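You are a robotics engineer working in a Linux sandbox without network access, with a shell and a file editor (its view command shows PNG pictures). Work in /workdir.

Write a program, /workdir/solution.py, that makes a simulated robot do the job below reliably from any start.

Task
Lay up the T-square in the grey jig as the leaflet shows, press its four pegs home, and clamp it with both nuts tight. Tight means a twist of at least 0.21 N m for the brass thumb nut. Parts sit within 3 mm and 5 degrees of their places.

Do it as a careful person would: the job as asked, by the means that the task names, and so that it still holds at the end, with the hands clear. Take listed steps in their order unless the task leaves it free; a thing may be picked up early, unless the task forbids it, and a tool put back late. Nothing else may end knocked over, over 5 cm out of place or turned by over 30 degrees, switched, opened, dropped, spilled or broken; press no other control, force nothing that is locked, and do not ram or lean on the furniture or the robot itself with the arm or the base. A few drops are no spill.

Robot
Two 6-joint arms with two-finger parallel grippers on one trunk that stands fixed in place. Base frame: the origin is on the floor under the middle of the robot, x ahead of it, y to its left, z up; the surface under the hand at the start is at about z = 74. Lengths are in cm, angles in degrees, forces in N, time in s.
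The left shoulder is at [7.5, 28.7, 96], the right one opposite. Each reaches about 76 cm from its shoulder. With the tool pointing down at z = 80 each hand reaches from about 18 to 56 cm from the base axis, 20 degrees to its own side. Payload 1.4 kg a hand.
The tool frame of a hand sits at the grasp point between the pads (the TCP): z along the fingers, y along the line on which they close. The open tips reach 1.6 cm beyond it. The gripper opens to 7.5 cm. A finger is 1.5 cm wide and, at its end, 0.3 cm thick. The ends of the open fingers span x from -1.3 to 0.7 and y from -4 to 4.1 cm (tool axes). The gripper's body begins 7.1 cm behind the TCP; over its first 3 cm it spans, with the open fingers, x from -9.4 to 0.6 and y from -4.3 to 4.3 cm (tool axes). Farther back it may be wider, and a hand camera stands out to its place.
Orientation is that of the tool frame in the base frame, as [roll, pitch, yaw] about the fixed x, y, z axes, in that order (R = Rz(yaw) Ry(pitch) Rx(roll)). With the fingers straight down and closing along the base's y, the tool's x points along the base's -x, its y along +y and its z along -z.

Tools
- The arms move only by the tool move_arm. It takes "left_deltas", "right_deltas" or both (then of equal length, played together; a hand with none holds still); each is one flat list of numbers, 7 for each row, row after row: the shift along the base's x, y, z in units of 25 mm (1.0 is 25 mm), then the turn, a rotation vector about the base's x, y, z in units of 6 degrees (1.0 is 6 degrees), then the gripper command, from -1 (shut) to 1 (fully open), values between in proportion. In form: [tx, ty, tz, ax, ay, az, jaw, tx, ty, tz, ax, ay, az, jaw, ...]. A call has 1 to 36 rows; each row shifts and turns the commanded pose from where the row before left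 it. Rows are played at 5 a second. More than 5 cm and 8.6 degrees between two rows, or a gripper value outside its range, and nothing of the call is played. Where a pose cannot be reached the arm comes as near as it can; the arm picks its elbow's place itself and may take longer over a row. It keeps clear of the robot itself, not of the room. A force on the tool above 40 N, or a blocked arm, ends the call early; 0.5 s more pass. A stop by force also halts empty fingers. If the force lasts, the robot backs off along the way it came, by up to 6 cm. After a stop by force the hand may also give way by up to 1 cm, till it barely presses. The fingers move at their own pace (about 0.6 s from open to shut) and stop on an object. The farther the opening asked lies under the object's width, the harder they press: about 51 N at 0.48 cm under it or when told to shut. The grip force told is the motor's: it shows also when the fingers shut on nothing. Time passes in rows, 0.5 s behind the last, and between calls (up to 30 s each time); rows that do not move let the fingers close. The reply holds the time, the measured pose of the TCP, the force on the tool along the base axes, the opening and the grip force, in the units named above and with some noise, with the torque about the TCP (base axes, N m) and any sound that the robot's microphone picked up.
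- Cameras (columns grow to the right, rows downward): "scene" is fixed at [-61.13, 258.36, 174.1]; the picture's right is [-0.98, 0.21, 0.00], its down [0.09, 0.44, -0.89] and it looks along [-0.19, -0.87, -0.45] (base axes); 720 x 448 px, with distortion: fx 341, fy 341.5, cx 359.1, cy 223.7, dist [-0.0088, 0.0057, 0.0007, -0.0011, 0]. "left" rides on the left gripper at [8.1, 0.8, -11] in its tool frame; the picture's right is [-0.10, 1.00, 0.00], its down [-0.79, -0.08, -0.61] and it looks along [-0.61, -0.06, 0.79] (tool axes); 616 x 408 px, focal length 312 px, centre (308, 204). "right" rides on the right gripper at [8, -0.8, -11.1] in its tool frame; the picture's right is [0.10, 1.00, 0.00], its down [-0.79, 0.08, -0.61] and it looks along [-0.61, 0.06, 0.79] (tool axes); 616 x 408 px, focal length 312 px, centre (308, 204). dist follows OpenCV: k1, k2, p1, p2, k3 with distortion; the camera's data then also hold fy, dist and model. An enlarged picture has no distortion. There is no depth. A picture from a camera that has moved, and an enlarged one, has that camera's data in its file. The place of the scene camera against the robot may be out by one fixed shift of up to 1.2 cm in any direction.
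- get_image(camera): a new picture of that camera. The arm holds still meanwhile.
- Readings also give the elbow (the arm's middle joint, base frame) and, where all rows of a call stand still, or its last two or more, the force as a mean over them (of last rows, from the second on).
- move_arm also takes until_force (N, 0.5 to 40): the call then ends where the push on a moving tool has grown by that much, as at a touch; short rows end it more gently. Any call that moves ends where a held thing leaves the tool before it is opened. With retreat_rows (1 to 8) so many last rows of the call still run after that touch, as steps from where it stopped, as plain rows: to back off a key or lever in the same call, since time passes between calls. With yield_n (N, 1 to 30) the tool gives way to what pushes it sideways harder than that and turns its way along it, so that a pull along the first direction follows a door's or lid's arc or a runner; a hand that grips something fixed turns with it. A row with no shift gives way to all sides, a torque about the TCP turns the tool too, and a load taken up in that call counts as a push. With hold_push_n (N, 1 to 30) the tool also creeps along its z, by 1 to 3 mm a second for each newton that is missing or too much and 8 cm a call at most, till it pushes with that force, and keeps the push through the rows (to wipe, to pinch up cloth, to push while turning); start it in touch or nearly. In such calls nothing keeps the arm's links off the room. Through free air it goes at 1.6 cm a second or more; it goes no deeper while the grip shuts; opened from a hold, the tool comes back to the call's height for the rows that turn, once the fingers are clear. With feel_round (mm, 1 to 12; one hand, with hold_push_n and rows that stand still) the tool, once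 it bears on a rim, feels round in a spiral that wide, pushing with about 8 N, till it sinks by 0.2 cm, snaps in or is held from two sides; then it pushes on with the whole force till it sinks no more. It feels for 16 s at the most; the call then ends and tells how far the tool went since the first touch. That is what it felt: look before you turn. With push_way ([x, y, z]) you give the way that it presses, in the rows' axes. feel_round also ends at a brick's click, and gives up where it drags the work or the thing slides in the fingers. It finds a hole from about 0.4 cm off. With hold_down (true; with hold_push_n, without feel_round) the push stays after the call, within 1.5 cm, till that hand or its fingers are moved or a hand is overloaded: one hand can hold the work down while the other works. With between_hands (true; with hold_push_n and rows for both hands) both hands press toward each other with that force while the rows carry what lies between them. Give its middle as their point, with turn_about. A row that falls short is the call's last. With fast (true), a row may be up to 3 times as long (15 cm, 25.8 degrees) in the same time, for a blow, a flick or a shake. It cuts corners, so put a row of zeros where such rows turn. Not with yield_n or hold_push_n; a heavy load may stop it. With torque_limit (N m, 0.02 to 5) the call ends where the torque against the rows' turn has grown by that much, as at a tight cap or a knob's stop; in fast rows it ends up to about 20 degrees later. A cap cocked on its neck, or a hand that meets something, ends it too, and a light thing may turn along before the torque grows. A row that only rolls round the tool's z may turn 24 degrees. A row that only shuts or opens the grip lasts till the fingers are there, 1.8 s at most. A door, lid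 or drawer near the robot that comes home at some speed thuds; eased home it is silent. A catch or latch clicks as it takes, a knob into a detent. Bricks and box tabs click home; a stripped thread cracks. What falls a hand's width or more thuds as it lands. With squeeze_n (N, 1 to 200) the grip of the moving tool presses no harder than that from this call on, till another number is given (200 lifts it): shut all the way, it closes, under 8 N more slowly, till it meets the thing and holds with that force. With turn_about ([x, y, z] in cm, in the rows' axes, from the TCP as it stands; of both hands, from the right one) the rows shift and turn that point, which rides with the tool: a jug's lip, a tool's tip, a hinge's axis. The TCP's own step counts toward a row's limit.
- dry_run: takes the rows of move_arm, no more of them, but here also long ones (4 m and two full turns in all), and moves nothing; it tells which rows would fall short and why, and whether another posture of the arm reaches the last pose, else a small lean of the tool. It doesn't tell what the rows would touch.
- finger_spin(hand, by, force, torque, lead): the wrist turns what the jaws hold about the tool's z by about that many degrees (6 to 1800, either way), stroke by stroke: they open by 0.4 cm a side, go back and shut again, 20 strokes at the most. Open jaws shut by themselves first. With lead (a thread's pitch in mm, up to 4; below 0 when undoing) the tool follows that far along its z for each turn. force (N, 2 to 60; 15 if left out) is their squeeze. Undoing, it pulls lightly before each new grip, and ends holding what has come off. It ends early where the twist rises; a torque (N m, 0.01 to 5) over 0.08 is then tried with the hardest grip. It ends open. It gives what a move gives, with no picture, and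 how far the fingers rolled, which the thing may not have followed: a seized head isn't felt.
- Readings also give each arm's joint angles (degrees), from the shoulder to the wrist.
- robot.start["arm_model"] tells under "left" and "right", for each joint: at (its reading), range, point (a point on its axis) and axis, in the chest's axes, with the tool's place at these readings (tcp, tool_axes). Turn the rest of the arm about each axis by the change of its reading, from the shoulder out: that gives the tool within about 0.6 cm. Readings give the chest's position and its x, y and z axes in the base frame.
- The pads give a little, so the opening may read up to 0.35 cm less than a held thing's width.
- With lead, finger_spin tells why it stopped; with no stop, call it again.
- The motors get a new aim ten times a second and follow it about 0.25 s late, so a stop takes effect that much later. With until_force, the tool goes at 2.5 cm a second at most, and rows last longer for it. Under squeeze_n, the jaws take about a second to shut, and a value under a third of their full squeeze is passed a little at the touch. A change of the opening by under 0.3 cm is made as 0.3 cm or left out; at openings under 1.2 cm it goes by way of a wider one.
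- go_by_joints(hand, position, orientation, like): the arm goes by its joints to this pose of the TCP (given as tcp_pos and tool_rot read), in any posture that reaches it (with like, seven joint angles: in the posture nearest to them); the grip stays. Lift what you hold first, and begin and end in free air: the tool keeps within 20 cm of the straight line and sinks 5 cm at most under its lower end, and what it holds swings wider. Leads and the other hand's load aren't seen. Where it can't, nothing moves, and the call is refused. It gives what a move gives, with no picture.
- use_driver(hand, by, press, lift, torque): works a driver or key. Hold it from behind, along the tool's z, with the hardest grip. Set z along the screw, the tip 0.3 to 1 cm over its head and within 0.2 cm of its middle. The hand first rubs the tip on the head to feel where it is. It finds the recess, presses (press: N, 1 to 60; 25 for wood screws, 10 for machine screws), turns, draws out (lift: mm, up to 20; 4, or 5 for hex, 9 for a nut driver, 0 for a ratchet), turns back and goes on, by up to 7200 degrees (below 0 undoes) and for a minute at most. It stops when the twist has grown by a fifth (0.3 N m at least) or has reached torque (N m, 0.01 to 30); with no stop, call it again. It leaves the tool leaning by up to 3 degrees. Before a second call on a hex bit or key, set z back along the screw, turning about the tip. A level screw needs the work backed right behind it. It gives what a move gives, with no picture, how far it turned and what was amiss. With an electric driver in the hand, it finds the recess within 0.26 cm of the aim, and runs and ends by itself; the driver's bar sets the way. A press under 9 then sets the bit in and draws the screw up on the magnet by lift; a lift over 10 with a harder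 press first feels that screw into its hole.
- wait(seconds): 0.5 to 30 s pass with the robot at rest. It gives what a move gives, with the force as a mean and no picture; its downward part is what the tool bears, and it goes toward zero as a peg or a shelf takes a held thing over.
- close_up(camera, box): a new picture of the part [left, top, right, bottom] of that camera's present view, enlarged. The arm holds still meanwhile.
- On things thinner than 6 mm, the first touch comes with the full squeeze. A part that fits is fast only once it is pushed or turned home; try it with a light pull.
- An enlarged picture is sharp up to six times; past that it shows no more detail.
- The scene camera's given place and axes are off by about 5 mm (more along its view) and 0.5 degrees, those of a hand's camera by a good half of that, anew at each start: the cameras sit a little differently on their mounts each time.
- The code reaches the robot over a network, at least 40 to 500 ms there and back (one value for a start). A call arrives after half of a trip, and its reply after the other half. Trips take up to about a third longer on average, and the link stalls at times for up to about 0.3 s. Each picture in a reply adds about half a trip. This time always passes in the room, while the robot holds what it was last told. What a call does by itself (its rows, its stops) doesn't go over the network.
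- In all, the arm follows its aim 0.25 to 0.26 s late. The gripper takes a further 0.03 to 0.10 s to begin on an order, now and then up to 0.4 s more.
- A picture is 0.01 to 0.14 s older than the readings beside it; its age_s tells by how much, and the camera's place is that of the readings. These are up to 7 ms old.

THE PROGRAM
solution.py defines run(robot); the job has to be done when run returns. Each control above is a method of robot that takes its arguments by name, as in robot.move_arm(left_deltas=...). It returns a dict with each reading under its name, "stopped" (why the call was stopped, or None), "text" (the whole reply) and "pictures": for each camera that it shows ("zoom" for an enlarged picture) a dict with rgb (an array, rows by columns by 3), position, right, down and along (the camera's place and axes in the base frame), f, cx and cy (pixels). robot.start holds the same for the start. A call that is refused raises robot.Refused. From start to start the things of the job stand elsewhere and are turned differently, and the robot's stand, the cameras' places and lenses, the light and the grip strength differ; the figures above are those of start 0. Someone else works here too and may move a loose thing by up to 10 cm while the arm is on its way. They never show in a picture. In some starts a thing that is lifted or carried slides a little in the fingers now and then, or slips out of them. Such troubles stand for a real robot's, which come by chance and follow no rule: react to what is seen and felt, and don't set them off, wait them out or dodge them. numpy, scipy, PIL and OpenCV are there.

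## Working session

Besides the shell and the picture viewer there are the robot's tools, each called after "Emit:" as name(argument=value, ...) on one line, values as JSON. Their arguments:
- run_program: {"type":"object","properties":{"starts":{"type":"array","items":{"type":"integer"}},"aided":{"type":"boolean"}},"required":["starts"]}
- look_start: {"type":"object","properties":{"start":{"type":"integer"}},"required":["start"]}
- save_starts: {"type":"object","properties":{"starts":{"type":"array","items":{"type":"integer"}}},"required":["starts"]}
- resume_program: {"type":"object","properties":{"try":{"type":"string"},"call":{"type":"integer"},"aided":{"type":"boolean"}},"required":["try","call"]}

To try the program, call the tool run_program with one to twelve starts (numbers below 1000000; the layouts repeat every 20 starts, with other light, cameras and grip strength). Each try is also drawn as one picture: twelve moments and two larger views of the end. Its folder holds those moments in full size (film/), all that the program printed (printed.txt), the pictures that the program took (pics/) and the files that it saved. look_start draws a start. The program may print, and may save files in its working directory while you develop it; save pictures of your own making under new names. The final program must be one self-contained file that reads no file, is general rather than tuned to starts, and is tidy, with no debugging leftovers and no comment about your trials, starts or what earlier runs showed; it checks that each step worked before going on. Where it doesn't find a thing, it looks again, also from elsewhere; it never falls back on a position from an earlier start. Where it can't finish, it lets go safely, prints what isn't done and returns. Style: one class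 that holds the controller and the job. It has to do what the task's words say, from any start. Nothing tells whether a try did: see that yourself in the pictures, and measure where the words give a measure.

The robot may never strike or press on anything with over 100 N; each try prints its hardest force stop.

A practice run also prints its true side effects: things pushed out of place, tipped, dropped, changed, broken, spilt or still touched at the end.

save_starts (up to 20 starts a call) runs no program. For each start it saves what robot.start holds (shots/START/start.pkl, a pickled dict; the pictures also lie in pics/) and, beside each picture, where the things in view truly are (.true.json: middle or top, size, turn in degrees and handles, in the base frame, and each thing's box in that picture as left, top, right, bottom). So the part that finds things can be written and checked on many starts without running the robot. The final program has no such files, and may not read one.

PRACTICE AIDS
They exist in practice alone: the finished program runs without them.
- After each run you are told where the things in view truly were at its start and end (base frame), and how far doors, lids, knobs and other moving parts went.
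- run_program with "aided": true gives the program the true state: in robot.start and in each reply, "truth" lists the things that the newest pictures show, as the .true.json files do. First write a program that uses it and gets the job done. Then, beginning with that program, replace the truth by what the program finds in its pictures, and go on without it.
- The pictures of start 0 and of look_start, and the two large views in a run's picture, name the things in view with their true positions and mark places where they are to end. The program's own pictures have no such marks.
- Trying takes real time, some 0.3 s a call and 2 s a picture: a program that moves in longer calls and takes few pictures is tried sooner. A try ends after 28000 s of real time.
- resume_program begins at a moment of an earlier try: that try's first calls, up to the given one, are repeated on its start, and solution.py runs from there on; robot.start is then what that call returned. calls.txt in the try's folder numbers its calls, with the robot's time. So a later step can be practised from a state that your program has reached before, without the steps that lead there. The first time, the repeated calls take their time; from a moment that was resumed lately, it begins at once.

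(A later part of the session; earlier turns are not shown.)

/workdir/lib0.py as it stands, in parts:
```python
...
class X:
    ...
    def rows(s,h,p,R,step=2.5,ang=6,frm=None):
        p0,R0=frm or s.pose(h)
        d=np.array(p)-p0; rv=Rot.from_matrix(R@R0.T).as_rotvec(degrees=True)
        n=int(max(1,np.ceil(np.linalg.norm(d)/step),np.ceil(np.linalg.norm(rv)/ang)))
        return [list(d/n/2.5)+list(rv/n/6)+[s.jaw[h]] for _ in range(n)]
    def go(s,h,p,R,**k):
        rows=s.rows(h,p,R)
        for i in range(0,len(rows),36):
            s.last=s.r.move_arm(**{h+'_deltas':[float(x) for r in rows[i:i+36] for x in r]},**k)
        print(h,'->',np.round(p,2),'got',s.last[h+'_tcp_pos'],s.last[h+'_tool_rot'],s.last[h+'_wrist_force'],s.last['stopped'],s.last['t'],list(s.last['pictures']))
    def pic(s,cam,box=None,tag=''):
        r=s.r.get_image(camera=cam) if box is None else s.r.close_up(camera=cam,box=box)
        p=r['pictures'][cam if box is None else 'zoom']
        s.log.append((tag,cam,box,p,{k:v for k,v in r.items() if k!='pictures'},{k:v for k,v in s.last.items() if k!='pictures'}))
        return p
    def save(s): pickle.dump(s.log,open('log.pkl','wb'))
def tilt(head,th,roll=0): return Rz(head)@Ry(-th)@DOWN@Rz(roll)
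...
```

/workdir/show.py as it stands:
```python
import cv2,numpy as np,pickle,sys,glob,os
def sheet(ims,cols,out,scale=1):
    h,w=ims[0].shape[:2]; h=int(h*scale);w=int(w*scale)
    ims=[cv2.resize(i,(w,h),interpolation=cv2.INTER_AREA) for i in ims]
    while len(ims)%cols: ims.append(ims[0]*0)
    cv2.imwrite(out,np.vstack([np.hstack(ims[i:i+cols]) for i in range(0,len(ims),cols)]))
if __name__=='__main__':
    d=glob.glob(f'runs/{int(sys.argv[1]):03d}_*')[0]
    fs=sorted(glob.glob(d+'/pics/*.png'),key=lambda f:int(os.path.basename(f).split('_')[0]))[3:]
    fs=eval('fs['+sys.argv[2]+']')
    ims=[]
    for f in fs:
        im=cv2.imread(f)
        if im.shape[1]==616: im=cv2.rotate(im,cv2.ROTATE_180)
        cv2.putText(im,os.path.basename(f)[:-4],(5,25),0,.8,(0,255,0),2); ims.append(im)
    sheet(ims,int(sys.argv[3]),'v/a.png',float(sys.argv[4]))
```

Emit:
run_program(starts=[7])

```text
start 7: the program ran to its end; ended at 38 s after 24 calls; force stops 0; side effects: ts jig was pushed out of place; picture: runs/006_start7/film.png
truly, at the start (base frame, cm): dark head cheek middle [54.5, 24.0, 76.3], turned -90.0 degrees; long stem middle [70.9, -6.5, 76.0], turned -90.0 degrees; red head cheek middle [54.5, 32.0, 76.1], turned -90.0 degrees; clamping bar middle [57.5, 16.2, 76.4], turned -90.0 degrees; filler block middle [67.5, -29.0, 76.0], turned -90.0 degrees; filler block middle [67.5, -37.0, 76.0], turned -90.0 degrees; brass thumb nut middle [49.5, -29.0, 75.6], turned -90.0 degrees; brass thumb nut middle [49.5, -37.0, 75.6], turned -90.0 degrees; birch peg middle [58.0, -27.5, 76.3], turned -90.0 degrees; birch peg middle [58.0, -32.0, 76.3], turned -90.0 degrees; birch peg middle [58.0, -36.5, 76.3], turned -90.0 degrees; birch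 peg middle [58.0, -41.0, 76.3], turned -90.0 degrees; squaring jig middle [54.3, -6.5, 78.4], turned -90.0 degrees; square board middle [58.5, -5.0, 74.9], turned -90.0 degrees
truly, at the end (base frame, cm): dark head cheek middle [54.5, 24.0, 76.3], turned -90.0 degrees; long stem middle [70.9, -6.5, 76.0], turned -90.0 degrees; red head cheek middle [54.5, 32.0, 76.1], turned -90.0 degrees; clamping bar middle [57.5, 16.2, 76.4], turned -90.0 degrees; filler block middle [67.5, -29.0, 76.0], turned -90.0 degrees; filler block middle [67.5, -37.0, 76.0], turned -90.0 degrees; brass thumb nut middle [49.5, -29.0, 75.6], turned -90.0 degrees; brass thumb nut middle [49.5, -37.0, 75.6], turned -90.0 degrees; birch peg middle [58.0, -27.5, 76.3], turned -90.0 degrees; birch peg middle [58.0, -32.0, 76.3], turned -90.0 degrees; birch peg middle [58.0, -36.5, 76.3], turned -90.0 degrees; birch peg middle [58.0, -41.0, 76.3], turned -90.0 degrees; squaring jig middle [49.3, -7.6, 78.4], turned -92.0 degrees; square board middle [58.5, -5.0, 74.9], turned -90.0 degrees; square leaflet middle [85.9, -0.2, 87.3], turned -90.0 degrees
 13.4] 2.99 None 13.6 []
right (-0.8, 0, 0.2) (0, 0, 0) got [54.67, -18.36, 78.61] [179.5, 27.5, 179.3] [5.3, 3.2, 3.7] [-0.41, 0.47, 0.0] [14.4, 46.1, 0.0, 86.9, 20.2, 96.4, 13.5] 2.99 None 15.1 []
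right (-0.8, 0, 0.2) (0, 0, 0) got [54.62, -18.3, 78.63] [179.4, 29.1, 179.3] [6.0, 2.7, 2.9] [-0.41, 0.37, 0.03] [14.6, 45.0, 0.0, 89.4, 17.3, 96.8, 13.5] 2.99 None 16.7 []
right (-0.8, 0, 0.2) (0, 0, 0) got [54.35, -18.25, 78.66] [179.3, 30.2, 179.1] [7.1, 2.3, -0.5] [-0.27, 0.19, -0.03] [14.9, 43.8, 0.0, 92.0, 14.8, 97.2, 13.7] 2.99 None 18.2 []
right (-0.8, 0, 0.2) (0, 0, 0) got [53.59, -18.38, 78.66] [179.3, 30.3, 178.3] [7.9, 1.1, -1.4] [-0.23, -0.01, -0.11] [15.0, 42.3, 0.0, 94.7, 13.5, 97.6, 14.5] 2.99 None 19.7 []
right (-0.8, 0, 0.2) (0, 0, 0) got [52.76, -18.58, 78.66] [179.2, 30.1, 177.5] [6.9, 1.7, -2.1] [-0.24, -0.13, -0.22] [15.1, 40.9, 0.0, 97.2, 12.8, 98.0, 15.4] 2.99 None 21.2 []
right (-0.8, 0, 0.2) (0, 0, 0) got [51.87, -18.78, 78.66] [179.3, 29.8, 176.7] [7.4, 1.7, -2.9] [-0.2, -0.09, -0.29] [15.2, 39.5, 0.0, 99.6, 12.2, 98.3, 16.1] 2.99 None 22.8 []
right (-0.8, 0, 0.2) (0, 0, 0) got [50.98, -18.95, 78.67] [179.3, 29.4, 176.1] [8.1, 0.8, -3.7] [-0.04, -0.19, -0.38] [15.3, 38.1, 0.0, 101.9, 11.7, 98.6, 16.9] 2.99 None 24.3 []
right (-0.8, 0, 0.2) (0, 0, 0) got [49.98, -19.11, 78.68] [179.3, 28.9, 175.5] [7.7, 0.6, -2.6] [-0.06, -0.09, -0.43] [15.5, 36.7, 0.0, 104.3, 11.4, 98.9, 17.7] 2.99 None 25.8 []
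right (-0.8, 0, 0.2) (0, 0, 0) got [48.97, -19.22, 78.7] [179.4, 28.4, 174.9] [5.8, 0.2, -3.8] [-0.06, -0.19, -0.53] [15.7, 35.3, 0.0, 106.6, 11.2, 99.2, 18.5] 2.99 None 27.3 []
right (-0.8, 0, 0.2) (0, 0, 0) got [47.91, -19.33, 78.69] [179.4, 27.8, 174.3] [6.5, 0.0, -3.9] [-0.01, -0.07, -0.65] [15.9, 33.8, 0.0, 108.9, 11.0, 99.4, 19.3] 2.99 None 28.9 []
right (-0.8, 0, 0.2) (0, 0, 0) got [46.87, -19.41, 78.7] [179.5, 27.2, 173.8] [5.2, 0.1, -4.4] [0.14, -0.15, -0.73] [16.2, 32.4, 0.0, 111.1, 10.9, 99.6, 20.2] 2.99 None 30.4 []
right (8.8, 0, -2.2) (0, 0, 0) got [49.45, -19.36, 78.46] [-179.5, 15.6, 177.7] [-13.6, -4.3, 11.6] [0.56, -0.48, -0.33] [14.0, 44.5, 0.0, 87.7, 32.9, 94.8, 15.8] 2.99 None 33.8 []
right (0, 0, 0) (0, 0, 0) got [52.51, -19.14, 78.53] [-179.8, 21.6, 179.7] [-4.9, -2.3, 6.3] [0.19, 0.09, 0.09] [13.8, 45.8, 0.0, 86.2, 27.0, 95.4, 13.1] 7.45 None 35.9 []
right (0, 0, 8) (0, 0, 0) got [53.47, -18.89, 83.64] [-180.0, 22.8, 179.5] [-0.2, -0.8, -0.5] [0.02, 0.02, 0.0] [13.9, 42.2, 0.0, 80.0, 35.6, 95.5, 13.2] 7.48 None 37.5 []
```

```bash
cd /workdir
cat lib0.py > solution.py; cat >> solution.py <<'EOF'
def run(robot):
    x=X(robot)
    def shots(h,tag,pts,half):
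        x.last=robot.wait(seconds=1)
        p=x.pic(h,None,tag)
        for P in pts:
            d=np.array(P)-p['position']; z=d@p['along']
            u=p['cx']+p['f']*(d@p['right'])/z; v=p['cy']+p['f']*(d@p['down'])/z
            w=p['f']*half/z; hh=w*408/616
            u=np.clip(u,w,616-w); v=np.clip(v,hh,408-hh)
            x.pic(h,[int(u-w),int(v-hh),int(u+w),int(v+hh)],tag)
    N=[46.5,5.5,78.5];F=[62,5.5,78.5];M=[54.3,6.5,78];T=[54.3,-19,78]
    for tag,p,R,pts,half in [('a',[46,6,90],tilt(0,0),[N,M,F],5),('b',[52,7,86],tilt(-80,30),[N,M,F],5),('c',[45,7,84],tilt(-10,30),[N],5),
        ('d',[49,17,88],tilt(0,3),[[50,16.2,77],[57.5,16.2,77],[65,16.2,77],[52,24,77]],6),('e',[46,26,86],tilt(0,0),[[51,24,77],[51,32,77],[58,28,77]],6),('f',[50,24,82],tilt(-75,35),[[52,16.2,76],[62,16.2,76]],6)]:
        x.go('left',p,R); shots('left',tag,pts,half)
    x.go('left',[35,35,95],tilt(0,10))
    for tag,p,R,pts,half in [('l',[48,-33,86],tilt(0,5),[[49.5,-33,76],[58,-30,76],[67.5,-33,76]],7),('m',[62,-32,81],tilt(0,40),[[58,-30,76],[67.5,-33,76]],6),('n',[49,-19,87],tilt(0,5),[T],5),('o',[54,-21,84],tilt(80,30),[T],5),
        ('r',[50,1,84],tilt(70,38),[N,M,F],5),('s',[62,-8,83],tilt(20,45),[[70.9,4,76],[70.9,-6,76],[70.9,-17,76]],7)]:
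        x.go('right',p,R); shots('right',tag,pts,half)
    x.go('right',[35,-35,95],tilt(0,10))
    p=x.pic('scene')
    for P in (N,F,T,[58,-33,76],[70.9,0,76],[57,16,77],[54,28,77]):
        d=np.array(P)-p['position']; z=d@p['along']
        u=p['cx']+p['f']*(d@p['right'])/z; v=p['cy']+p['f']*(d@p['down'])/z
        x.pic('scene',[int(u-60),int(v-37),int(u+60),int(v+37)],'sc')
    x.save()
EOF
```

```text
(no output)
```

Emit:
run_program(starts=[7])

```text
start 7: the program ran to its end; ended at 79 s after 75 calls; force stops 0; side effects: none; picture: runs/007_start7/film.png
truly, at the start (base frame, cm): dark head cheek middle [54.5, 24.0, 76.3], turned -90.0 degrees; long stem middle [70.9, -6.5, 76.0], turned -90.0 degrees; red head cheek middle [54.5, 32.0, 76.1], turned -90.0 degrees; clamping bar middle [57.5, 16.2, 76.4], turned -90.0 degrees; filler block middle [67.5, -29.0, 76.0], turned -90.0 degrees; filler block middle [67.5, -37.0, 76.0], turned -90.0 degrees; brass thumb nut middle [49.5, -29.0, 75.6], turned -90.0 degrees; brass thumb nut middle [49.5, -37.0, 75.6], turned -90.0 degrees; birch peg middle [58.0, -27.5, 76.3], turned -90.0 degrees; birch peg middle [58.0, -32.0, 76.3], turned -90.0 degrees; birch peg middle [58.0, -36.5, 76.3], turned -90.0 degrees; birch peg middle [58.0, -41.0, 76.3], turned -90.0 degrees; squaring jig middle [54.3, -6.5, 78.4], turned -90.0 degrees; square board middle [58.5, -5.0, 74.9], turned -90.0 degrees
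truly, at the end (base frame, cm): dark head cheek middle [54.5, 24.0, 76.3], turned -90.0 degrees; long stem middle [70.9, -6.5, 76.0], turned -90.0 degrees; red head cheek middle [54.5, 32.0, 76.1], turned -90.0 degrees; clamping bar middle [57.5, 16.2, 76.4], turned -90.0 degrees; filler block middle [67.5, -29.0, 76.0], turned -90.0 degrees; filler block middle [67.5, -37.0, 76.0], turned -90.0 degrees; brass thumb nut middle [49.5, -29.0, 75.6], turned -90.0 degrees; brass thumb nut middle [49.5, -37.0, 75.6], turned -90.0 degrees; birch peg middle [58.0, -27.5, 76.3], turned -90.0 degrees; birch peg middle [58.0, -32.0, 76.3], turned -90.0 degrees; birch peg middle [58.0, -36.5, 76.3], turned -90.0 degrees; birch peg middle [58.0, -41.0, 76.3], turned -90.0 degrees; squaring jig middle [54.3, -6.5, 78.4], turned -90.0 degrees; square board middle [58.5, -5.0, 74.9], turned -90.0 degrees
left -> [46  6 90] got [44.93, 6.0, 90.89] [179.8, 0.9, -179.6] [-1.6, 0.4, 0.4] None 2.7 []
left -> [52  7 86] got [51.55, 7.28, 84.91] [-179.3, 27.7, 101.1] [1.0, -1.0, -0.3] None 9.7 []
left -> [45  7 84] got [45.21, 7.07, 83.51] [179.0, 29.4, 166.6] [2.5, -0.6, -1.0] None 15.9 []
left -> [49 17 88] got [49.32, 16.83, 89.19] [179.8, 6.3, -179.0] [-4.6, 1.6, -0.5] None 20.3 []
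left -> [46 26 86] got [45.54, 25.71, 84.75] [179.3, -2.9, -179.3] [3.8, -0.4, -0.9] None 25.4 []
left -> [50 24 82] got [50.37, 24.15, 83.41] [180.0, 35.2, 106.2] [-2.3, -0.7, 1.6] None 32.1 []
left -> [35 35 95] got [35.08, 34.8, 93.79] [-178.5, 10.6, 178.9] [-0.4, -0.5, -0.5] None 38.4 []
right -> [ 48 -33  86] got [47.33, -33.24, 86.38] [-179.8, 4.5, -179.1] [-2.0, -0.3, -0.2] None 41.8 []
right -> [ 62 -32  81] got [62.03, -32.38, 81.6] [-179.3, 39.0, -179.8] [0.2, 0.1, 0.6] None 47.0 []
right -> [ 49 -19  87] got [49.51, -18.77, 85.82] [179.2, 6.6, -179.4] [-3.5, -1.0, -0.4] None 52.0 []
right -> [ 54 -21  84] got [54.08, -20.78, 84.28] [-179.9, 28.4, -102.5] [-3.4, 0.5, 0.2] None 58.0 []
right -> [50  1 84] got [49.39, 0.65, 83.18] [178.1, 37.9, -108.7] [-0.3, -0.7, -0.8] None 62.9 []
right -> [62 -8 83] got [61.87, -7.52, 83.79] [-178.4, 45.5, -157.1] [-3.4, -1.2, 0.6] None 68.5 []
right -> [ 35 -35  95] got [36.64, -35.1, 94.52] [-178.9, 11.9, 178.9] [2.7, 0.1, 0.2] None 75.8 []
```

```bash
cd /workdir; python3 -c "
import cv2,numpy as np,pickle
from show import sheet
L=pickle.load(open('runs/007_start7/log.pkl','rb'))
def lab(i,l):
    im=l[3]['rgb'][:,:,::-1].copy()
    if l[1]!='scene': im=cv2.rotate(im,cv2.ROTATE_180)
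    im=(255*(im/255.)**.7).astype('uint8')
    cv2.putText(im,str(i)+l[0],(5,25),0,1,(0,255,0),2); return im
a=[lab(i,l) for i,l in enumerate(L) if l[2] is not None]
sheet(a[:9],3,'v/a.png');sheet(a[12:27],3,'v/b.png',.9)
print(len(a))
"
```

```text
36
```

View /workdir/v/a.png

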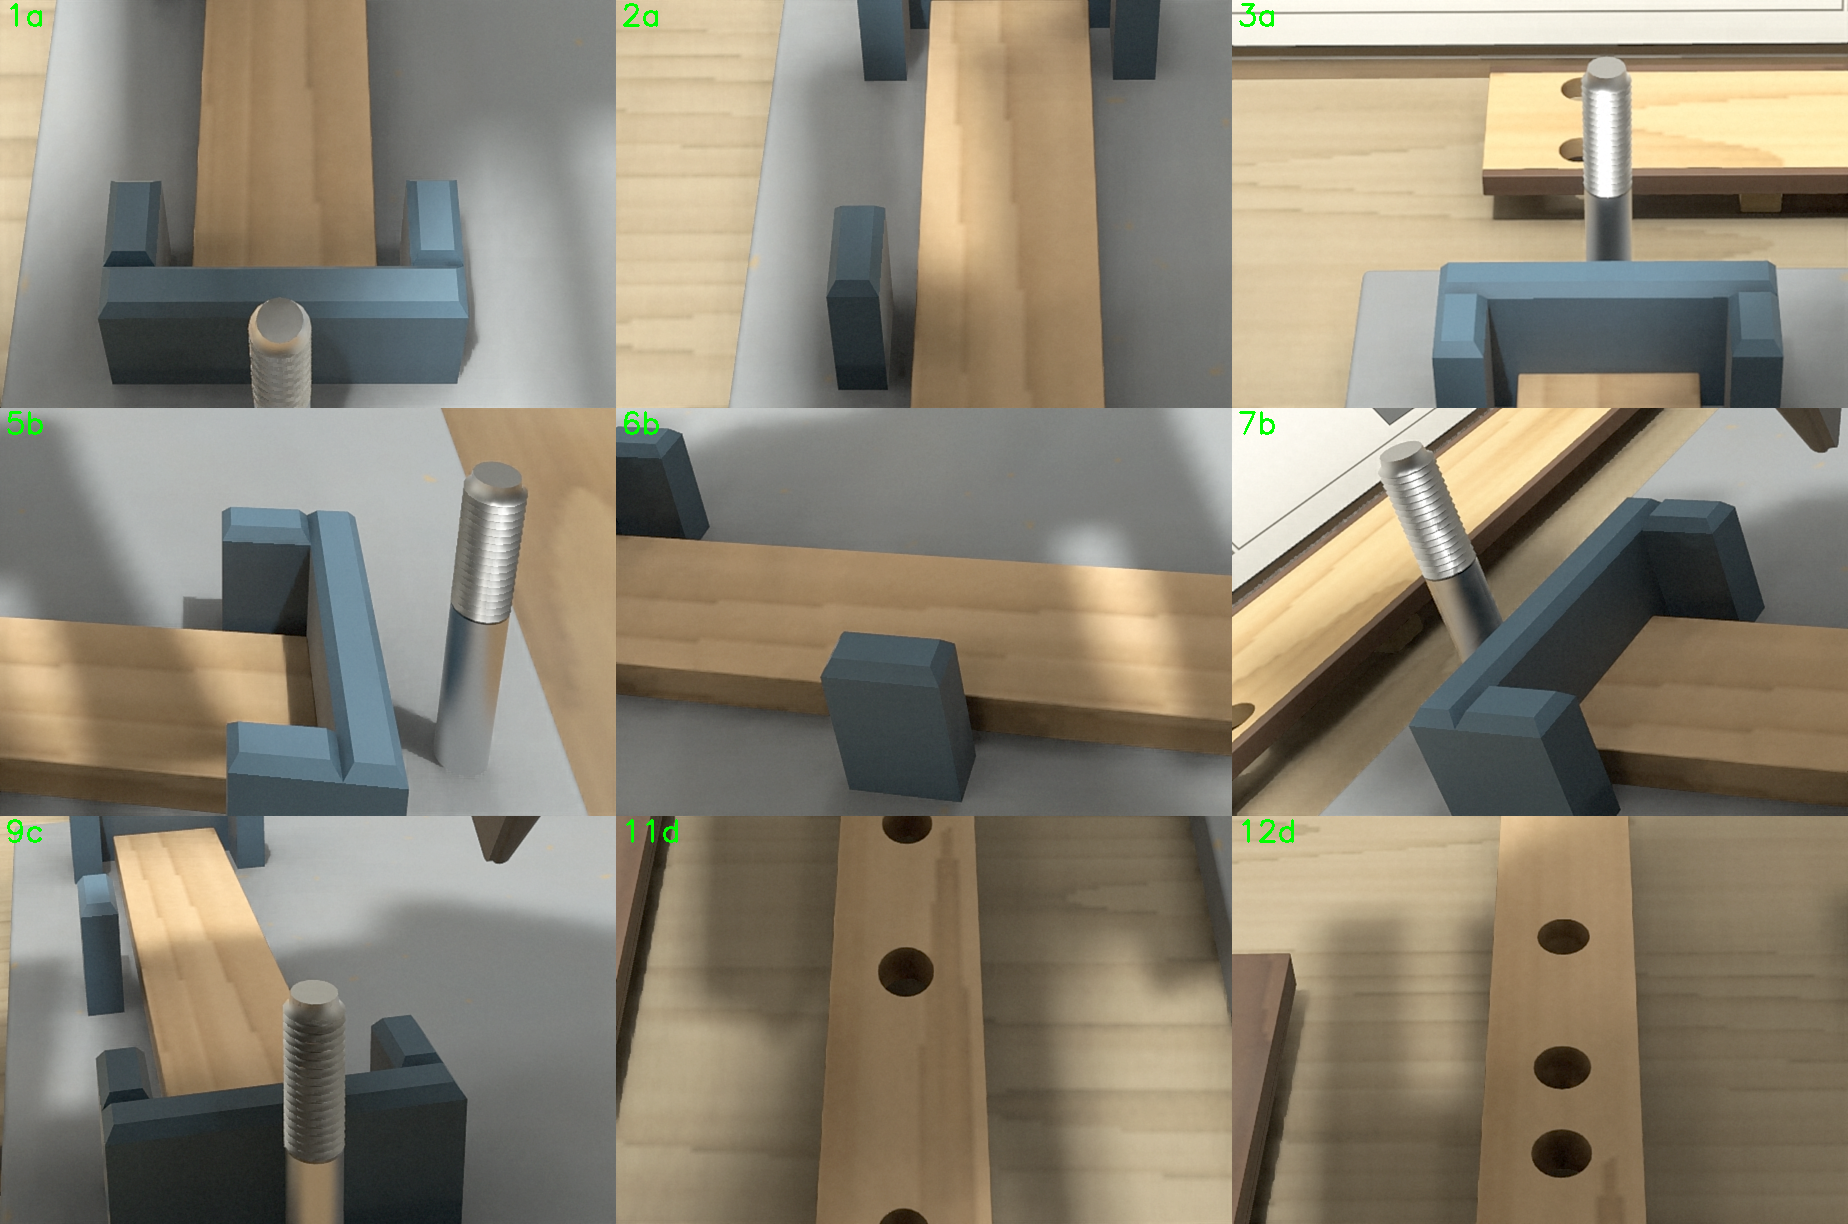

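View /workdir/v/b.png

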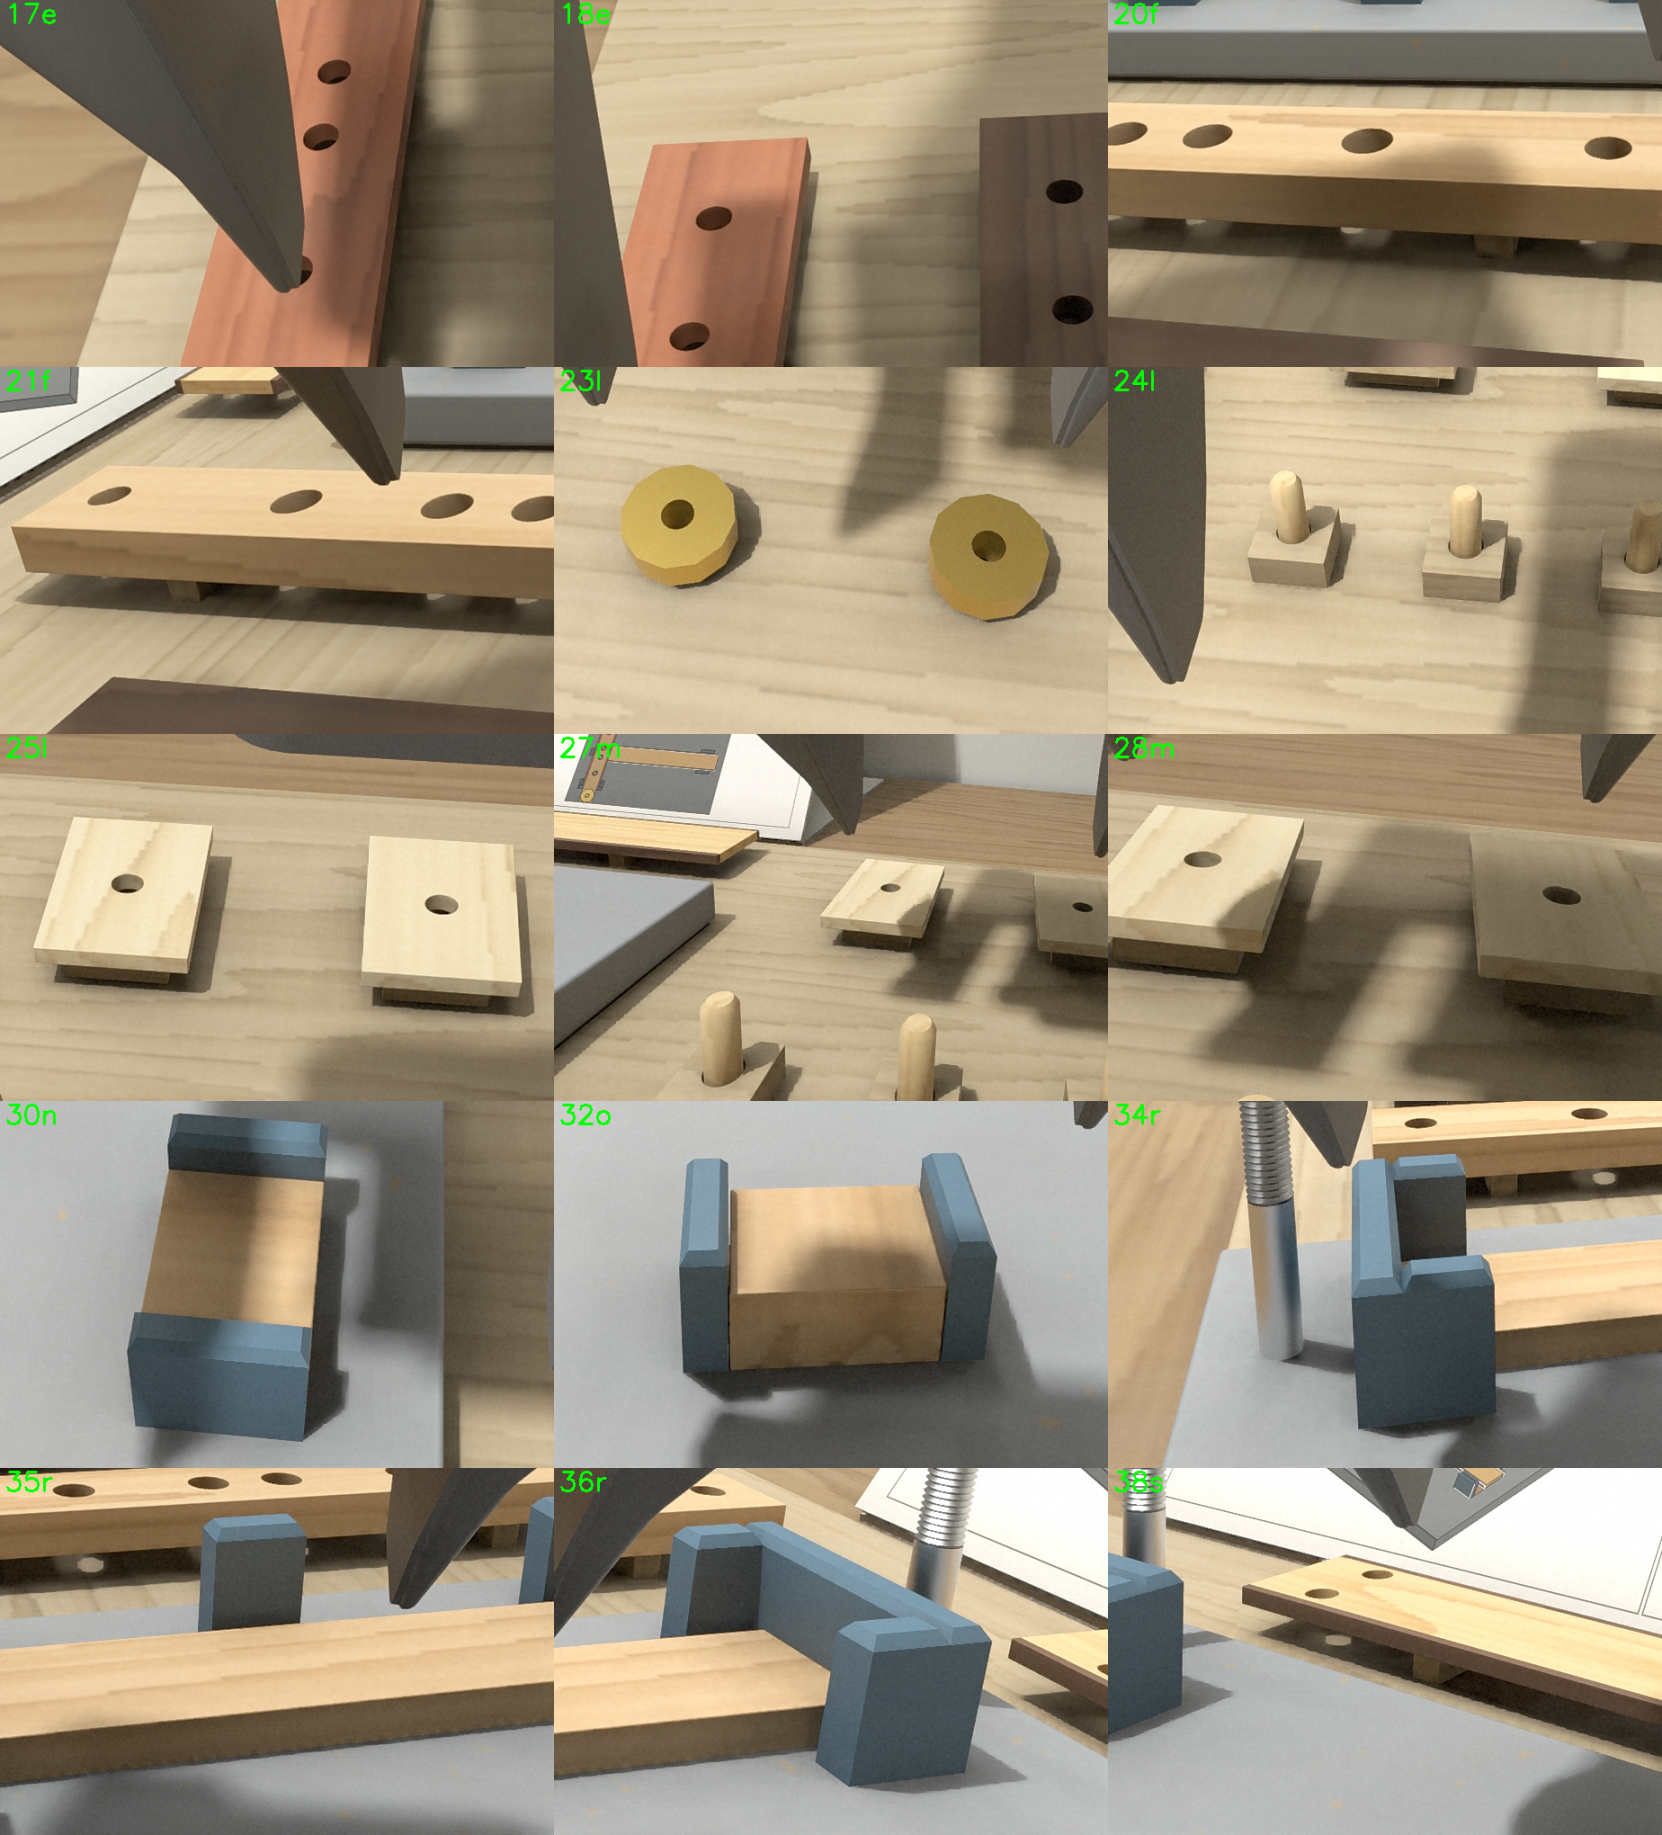

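```bash
cd /workdir; cat > vis.py <<'EOF'
import numpy as np, cv2
from scipy.spatial import ConvexHull
from scipy.spatial.transform import Rotation as Rot

def frame(p=(0,0,0),R=None):
    T=np.eye(4); T[:3,3]=p
    if R is not None: T[:3,:3]=R
    return T
def inv(T): return frame(-T[:3,:3].T@T[:3,3],T[:3,:3].T)
def apply(T,P): return np.asarray(P,float)@T[:3,:3].T+T[:3,3]
def twist(v): return frame(v[:3],Rot.from_rotvec(v[3:]).as_matrix())
def untwist(T): return np.r_[T[:3,3],Rot.from_matrix(T[:3,:3]).as_rotvec()]

class Shape:
    def __init__(s):
        s.solids=[]; s.rows=[]; s.rods=[]; s.tags=[]
    def line(s,a,b,n1,n2,step,tag,n=None):
        a=np.array(a,float);b=np.array(b,float);L=np.linalg.norm(b-a)
        n=n or int(round(L/step))
        for t in (np.arange(n)+.5)/max(n,1): s.rows.append(np.r_[a+t*(b-a),(b-a)/L,n1,n2]); s.tags.append(tag)
    def prism(s,rings,step=.3,tag='',foot=True):
        rings=np.array(rings,float); m=rings.shape[1]; c=rings.reshape(-1,3).mean(0)
        def normal(a,b,d):
            n=np.cross(b-a,d-a); n/=np.linalg.norm(n); return n if n@(a-c)>0 else -n
        side=[[normal(r[i],r[(i+1)%m],q[i]) for i in range(m)] for r,q in zip(rings,rings[1:])]
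        lo=normal(*rings[0][:3]); hi=normal(*rings[-1][:3])
        faces=[[lo]*m]+side+[[hi]*m]
        pl=[np.r_[lo,-lo@rings[0][0]],np.r_[hi,-hi@rings[-1][0]]]+[np.r_[n,-n@r[i]] for ns,r in zip(side,rings) for i,n in enumerate(ns)]
        s.solids.append(np.array(pl))
        if step:
            for k,r in enumerate(rings):
                for i in range(m):
                    if k or foot: s.line(r[i],r[(i+1)%m],faces[k][i],faces[k+1][i],step,tag)
                    if k+1<len(rings): s.line(r[i],rings[k+1][i],side[k][i-1],side[k][i],step,tag)
    def box(s,x,y,z,bevel=0,rise=None,**k):
        x=sorted(x);y=sorted(y)
        def ring(h,b): return [(x[0]+b,y[0]+b,h),(x[1]-b,y[0]+b,h),(x[1]-b,y[1]-b,h),(x[0]+b,y[1]-b,h)]
        s.prism([ring(z[0],0),ring(z[1]-(rise or bevel),0),ring(z[1],bevel)] if bevel else [ring(z[0],0),ring(z[1],0)],**k)
    def circle(s,c,r,n=20,tag=''):
        for a in np.arange(n)*2*np.pi/n:
            s.rows.append(np.r_[c[0]+r*np.cos(a),c[1]+r*np.sin(a),c[2],-np.sin(a),np.cos(a),0,0,0,1,0,0,1]); s.tags.append(tag)
    def rod(s,c,r,z,seen,tag=''):
        a=np.arange(12)*np.pi/6
        s.prism([np.c_[c[0]+r*np.cos(a),c[1]+r*np.sin(a),np.full(12,h)] for h in z],step=0)
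        for h in seen: s.rods.append((c[0],c[1],h,r))
    def done(s):
        s.rows=np.array(s.rows).reshape(-1,12); s.rods=np.array(s.rods).reshape(-1,4); s.tags=np.array(s.tags+['rod']*(2*len(s.rods))); return s
    def edges(s,eye):
        P,T=s.rows[:,:3],s.rows[:,3:6]
        d=eye-P; d/=np.linalg.norm(d,axis=1)[:,None]
        a,b=(d*s.rows[:,6:9]).sum(1),(d*s.rows[:,9:12]).sum(1)
        ok=np.maximum(a,b)>.08
        if len(s.rods):
            c=s.rods[:,:3]; d=(eye-c)*[1,1,0]; d/=np.linalg.norm(d,axis=1)[:,None]
            o=np.cross(d,[0,0,1.])*s.rods[:,3:]
            P=np.vstack([P,c+o,c-o]); T=np.vstack([T,np.tile([0,0,1.],(2*len(c),1))]); ok=np.r_[ok,np.ones(2*len(c),bool)]
        return P,T,ok
    def hides(s,eye,P,grow=-.01):
        out=np.zeros(len(P),bool)
        for pl in s.solids:
            a=pl[:,:3]@eye+pl[:,3]-grow; b=P@pl[:,:3].T+pl[:,3]-grow
            t=a/np.where(np.abs(a-b)<1e-9,1e-9,a-b)
            lo=np.where((a>0)&(b<=0),t,0).max(1); hi=np.where((a<=0)&(b>0),t,1).min(1)
            out|=(lo<hi)&~((a>0)&(b>0)).any(1)
        return out

class View:
    def __init__(s,pic):
        s.rgb=pic['rgb']; s.f,s.c=pic['f'],np.array([pic['cx'],pic['cy']])
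        R=Rot.from_matrix(np.array([pic['right'],pic['down'],pic['along']]).T).as_matrix()
        s.T=frame(pic['position'],R)
        g=np.log(s.rgb.astype(np.float32)+25)
        s.img=np.dstack([g.mean(2),1.5*(g[...,0]-g[...,2]),1.5*(g[...,0]+g[...,2]-2*g[...,1])*.6]).astype(np.float32)
        s.img[...,1:]=cv2.GaussianBlur(s.img[...,1:],(0,0),.8)
    def px(s,P): return s.c+s.f*P[...,:2]/np.maximum(P[...,2:],.5)
    def project(s,P,T):
        uv=s.px(P); t=s.px(P+.01*T)-uv; L=np.linalg.norm(t,axis=1)[:,None]+1e-9; t=t/L
        return uv,t,np.c_[-t[:,1],t[:,0]]
    def inside(s,uv,m=3):
        h,w=s.rgb.shape[:2]; return (uv[:,0]>m)&(uv[:,0]<w-1-m)&(uv[:,1]>m)&(uv[:,1]<h-1-m)
    def profile(s,uv,t,n,reach,along=(-1.5,0,1.5)):
        o=np.arange(-reach-2,reach+2.01,.5); acc=0
        for a in along:
            q=(uv[:,None]+a*t[:,None]+o[None,:,None]*n[:,None]).astype(np.float32)
            acc=acc+cv2.remap(s.img,q[...,0],q[...,1],cv2.INTER_LINEAR,borderMode=cv2.BORDER_REPLICATE)
        acc=acc/len(along)
        g=(acc[:,5:-3]+acc[:,6:-2]+.5*acc[:,7:-1]-acc[:,3:-5]-acc[:,2:-6]-.5*acc[:,1:-7])/2.5
        return o[4:-4],np.linalg.norm(g,axis=2)
    def match(s,uv,t,n,sig):
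        o,g=s.profile(uv,t,n,int(np.ceil(2.5*sig+1)))
        pk=np.zeros_like(g,bool); pk[:,1:-1]=(g[:,1:-1]>=g[:,:-2])&(g[:,1:-1]>g[:,2:])
        st=g**2/(g**2+.1**2)
        sc=pk*st*np.sqrt(g)*np.exp(-.5*(o/sig)**2)
        k=np.clip(sc.argmax(1),1,len(o)-2); i=np.arange(len(k))
        a,b,c=g[i,k-1],g[i,k],g[i,k+1]
        d=o[k]+.5*np.clip(.5*(a-c)/np.minimum(a-2*b+c,-1e-9),-.5,.5)
        return d,st[i,k]*pk[i,k]*np.exp(-.5*(d/sig)**2)

def visible(shape,C,others=()):
    eye=inv(C)[:3,3]; P,T,ok=shape.edges(eye)
    Pc=apply(C,P); ok&=Pc[:,2]>2
    ok[ok]=~shape.hides(eye,P[ok])
    for o,Co,grow in others:
        if ok.any(): Ci=inv(Co); ok[ok]=~o.hides(Ci[:3,3],apply(Ci,Pc[ok]),grow)
    return P,T,ok
def shift_search(view,shape,C,reach,others=()):
    P,T,ok=visible(shape,C,others); uv,t,n=view.project(apply(C,P[ok]),T[ok]@C[:3,:3].T)
    im=cv2.GaussianBlur(view.img,(0,0),1.2); gx=cv2.Sobel(im,cv2.CV_32F,1,0)/4; gy=cv2.Sobel(im,cv2.CV_32F,0,1)/4
    b=np.round(np.arctan2(n[:,1],n[:,0])%np.pi/(np.pi/12)).astype(int)%12
    S=np.zeros((2*reach+1,)*2,np.float32); ins=view.inside(uv)
    for k in range(12):
        a=k*np.pi/12; g=((gx*np.cos(a)+gy*np.sin(a))**2).sum(2); h=((gy*np.cos(a)-gx*np.sin(a))**2).sum(2)
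        e=cv2.GaussianBlur((np.maximum(g-2*h,0)/(g+.08**2)).astype(np.float32),(0,0),1.5); e=np.pad(e,reach)
        for u,v in np.round(uv[(b==k)&ins]).astype(int): S+=e[v:v+2*reach+1,u:u+2*reach+1]
    v,u=np.unravel_index(S.argmax(),S.shape)
    m=uv[ins].mean(0); a=np.r_[m-view.c,view.f]; b=a+[u-reach,v-reach,0]
    rv=np.cross(a,b)/np.linalg.norm(a)/np.linalg.norm(b)
    return twist(np.r_[0,0,0,rv])@C,S.max()/ins.sum()
def fit(views,shape,C,sigmas,prior=(1,1,1,.1,.1,.1),others=()):
    C0=C.copy(); W=np.diag(1/np.array(prior,float)**2)
    P,T,ok=visible(shape,C,others); P,T=P[ok],T[ok]; piv=P.mean(0)
    for sig in sigmas:
        H=W.copy(); g=-W@untwist(frame(-piv)@inv(C0)@C@frame(piv)); sc=[]
        for v in views:
            Pc=apply(C,P); uv,t,n=v.project(Pc,T@C[:3,:3].T); k=v.inside(uv)
            if not k.any(): continue
            d,w=v.match(uv[k],t[k],n[k],sig); Pk=Pc[k]; nk=n[k]
            a=(v.f/Pk[:,2:]*np.c_[nk,-(nk*Pk[:,:2]).sum(1)/Pk[:,2]])@C[:3,:3]
            J=np.c_[a,np.cross(P[k]-piv,a)]
            H+=J.T@(J*w[:,None])/4; g+=J.T@(w*d)/4; sc.append(w)
        C=C@frame(piv)@twist(np.linalg.solve(H,g))@frame(-piv)
    return C,np.concatenate(sc).mean()
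def draw(view,items,scale=1,flip=True,others=()):
    im=cv2.resize((255*(view.rgb[:,:,::-1]/255.)**.7).astype('uint8'),None,fx=scale,fy=scale,interpolation=cv2.INTER_CUBIC)
    for shape,C in items:
        P,T,ok=visible(shape,C,[(o,c,-.01) for o,c in items if o is not shape]+list(others))
        for u,v in view.px(apply(C,P[ok])):
            if abs(u)+abs(v)<3000: cv2.circle(im,(int(((u+.5)*scale-.5)*16),int(((v+.5)*scale-.5)*16)),12,(0,255,0),-1,cv2.LINE_AA,4)
    return cv2.rotate(im,cv2.ROTATE_180) if flip else im
EOF
cat > meas.py <<'EOF'
from vis import *; import pickle; from show import sheet
G=dict(tp=1.5,yh=12.1,hb=.9,wb=1.5,xe=7.65,te=.8,ys=1.95,ts=.8,xs=6.1,hf=2.7,bv=.15,rs=.2,xc=.8,hs=2.3,yc=1.95,sx=10.,sh=7.1,sr=.4,st=.3,ty=-12.5,tw=1.5,tx=1.95,tt=.8,th=1.9,tf=2.4,tbx=1.9)
def jig(g,counts=None):
    g=type('g',(),g); s=Shape(); z=g.tp
    if counts is not None:
        old=s.line; it=iter(list(counts)) if len(counts) else None
        def line(a,b,n1,n2,step,tag):
            n=next(it) if it else int(round(np.linalg.norm(np.subtract(b,a))/step))
            if not it: counts.append(n)
            if n: old(a,b,n1,n2,step,tag,n)
        s.line=line
    s.box((-11.4,11.4),(-16,16),(0,z),step=1.5,tag='plate')
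    s.box((-g.xe,g.xe),(g.yh-g.wb,g.yh+g.wb),(z,z+g.hb),step=.5)
    k=dict(bevel=g.bv,rise=g.rs,step=.2)
    for a in (1,-1):
        s.box((a*g.xe,a*(g.xe+g.te)),(g.yh-g.ys-g.ts,g.yh+g.ys+g.ts),(z,z+g.hf),**k)
        for b in (1,-1): s.box((a*g.xs,a*g.xe),(g.yh+b*g.ys,g.yh+b*(g.ys+g.ts)),(z,z+g.hf),**k)
        s.rod((a*g.sx,g.yh),g.sr,(z,g.sh-.2),np.arange(2,4.6,.2))
        s.circle((a*g.sx,g.yh,g.sh),g.st,12)
        s.box((a*g.tx,a*(g.tx+g.tt)),(g.ty-g.tw,g.ty+g.tw),(z,z+g.tf),**k)
    s.box((-g.xc,g.xc),(g.yh+g.yc,g.yh+g.yc+g.ts),(z,z+g.hs),**k)
    s.box((-g.tbx,g.tbx),(g.ty-g.tw,g.ty+g.tw),(z,z+g.th),step=.3)
    return s.done()
if __name__=='__main__':
    L=pickle.load(open('runs/007_start7/log.pkl','rb'))
    J=jig(G); W=frame((54.3,-6.5,74.9)); sets=[]; ims=[]
    for tag in 'abcnor':
        vs=[View(l[3]) for l in L if l[0]==tag]
        C=inv(vs[0].T)@W
        C,sc=shift_search(vs[0],J,C,40)
        C,s2=fit(vs[:1],J,C,[6,6,5,4,3,3,2,2,1.5,1.5])
        print(tag,sc,s2,np.round(untwist(inv(vs[0].T)@W@inv(C))*[1,1,1,57.3,57.3,57.3],2))
        sets.append([vs,C]); ims.append(draw(vs[0],[(J,C)]))
    pickle.dump(sets,open('sets.pkl','wb'))
    sheet(ims,3,'v/a.png')
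EOF
python3 meas.py
```

```text
a 0.30060265810435055 0.4223172219010588 [-1.78  1.11 -0.96 -3.54  4.77 -0.5 ]
b 0.3071167930340896 0.4501352973390999 [-0.32  0.13  0.57 -0.29  4.11 -0.51]
c 0.28129972772198053 0.4858947609047575 [-0.8   0.05 -0.54 -4.42  3.76  0.51]
n 0.4109529001226147 0.5637946177261788 [ 0.78  0.07 -0.75  0.75 -0.83 -0.69]
o 0.3520101796025815 0.5518872476641433 [-0.39 -0.54 -0.53 -0.35  1.43  0.22]
r 0.5109031135267247 0.6576222393680187 [-0.5  -0.14 -0.15  1.55  1.57  0.47]
```

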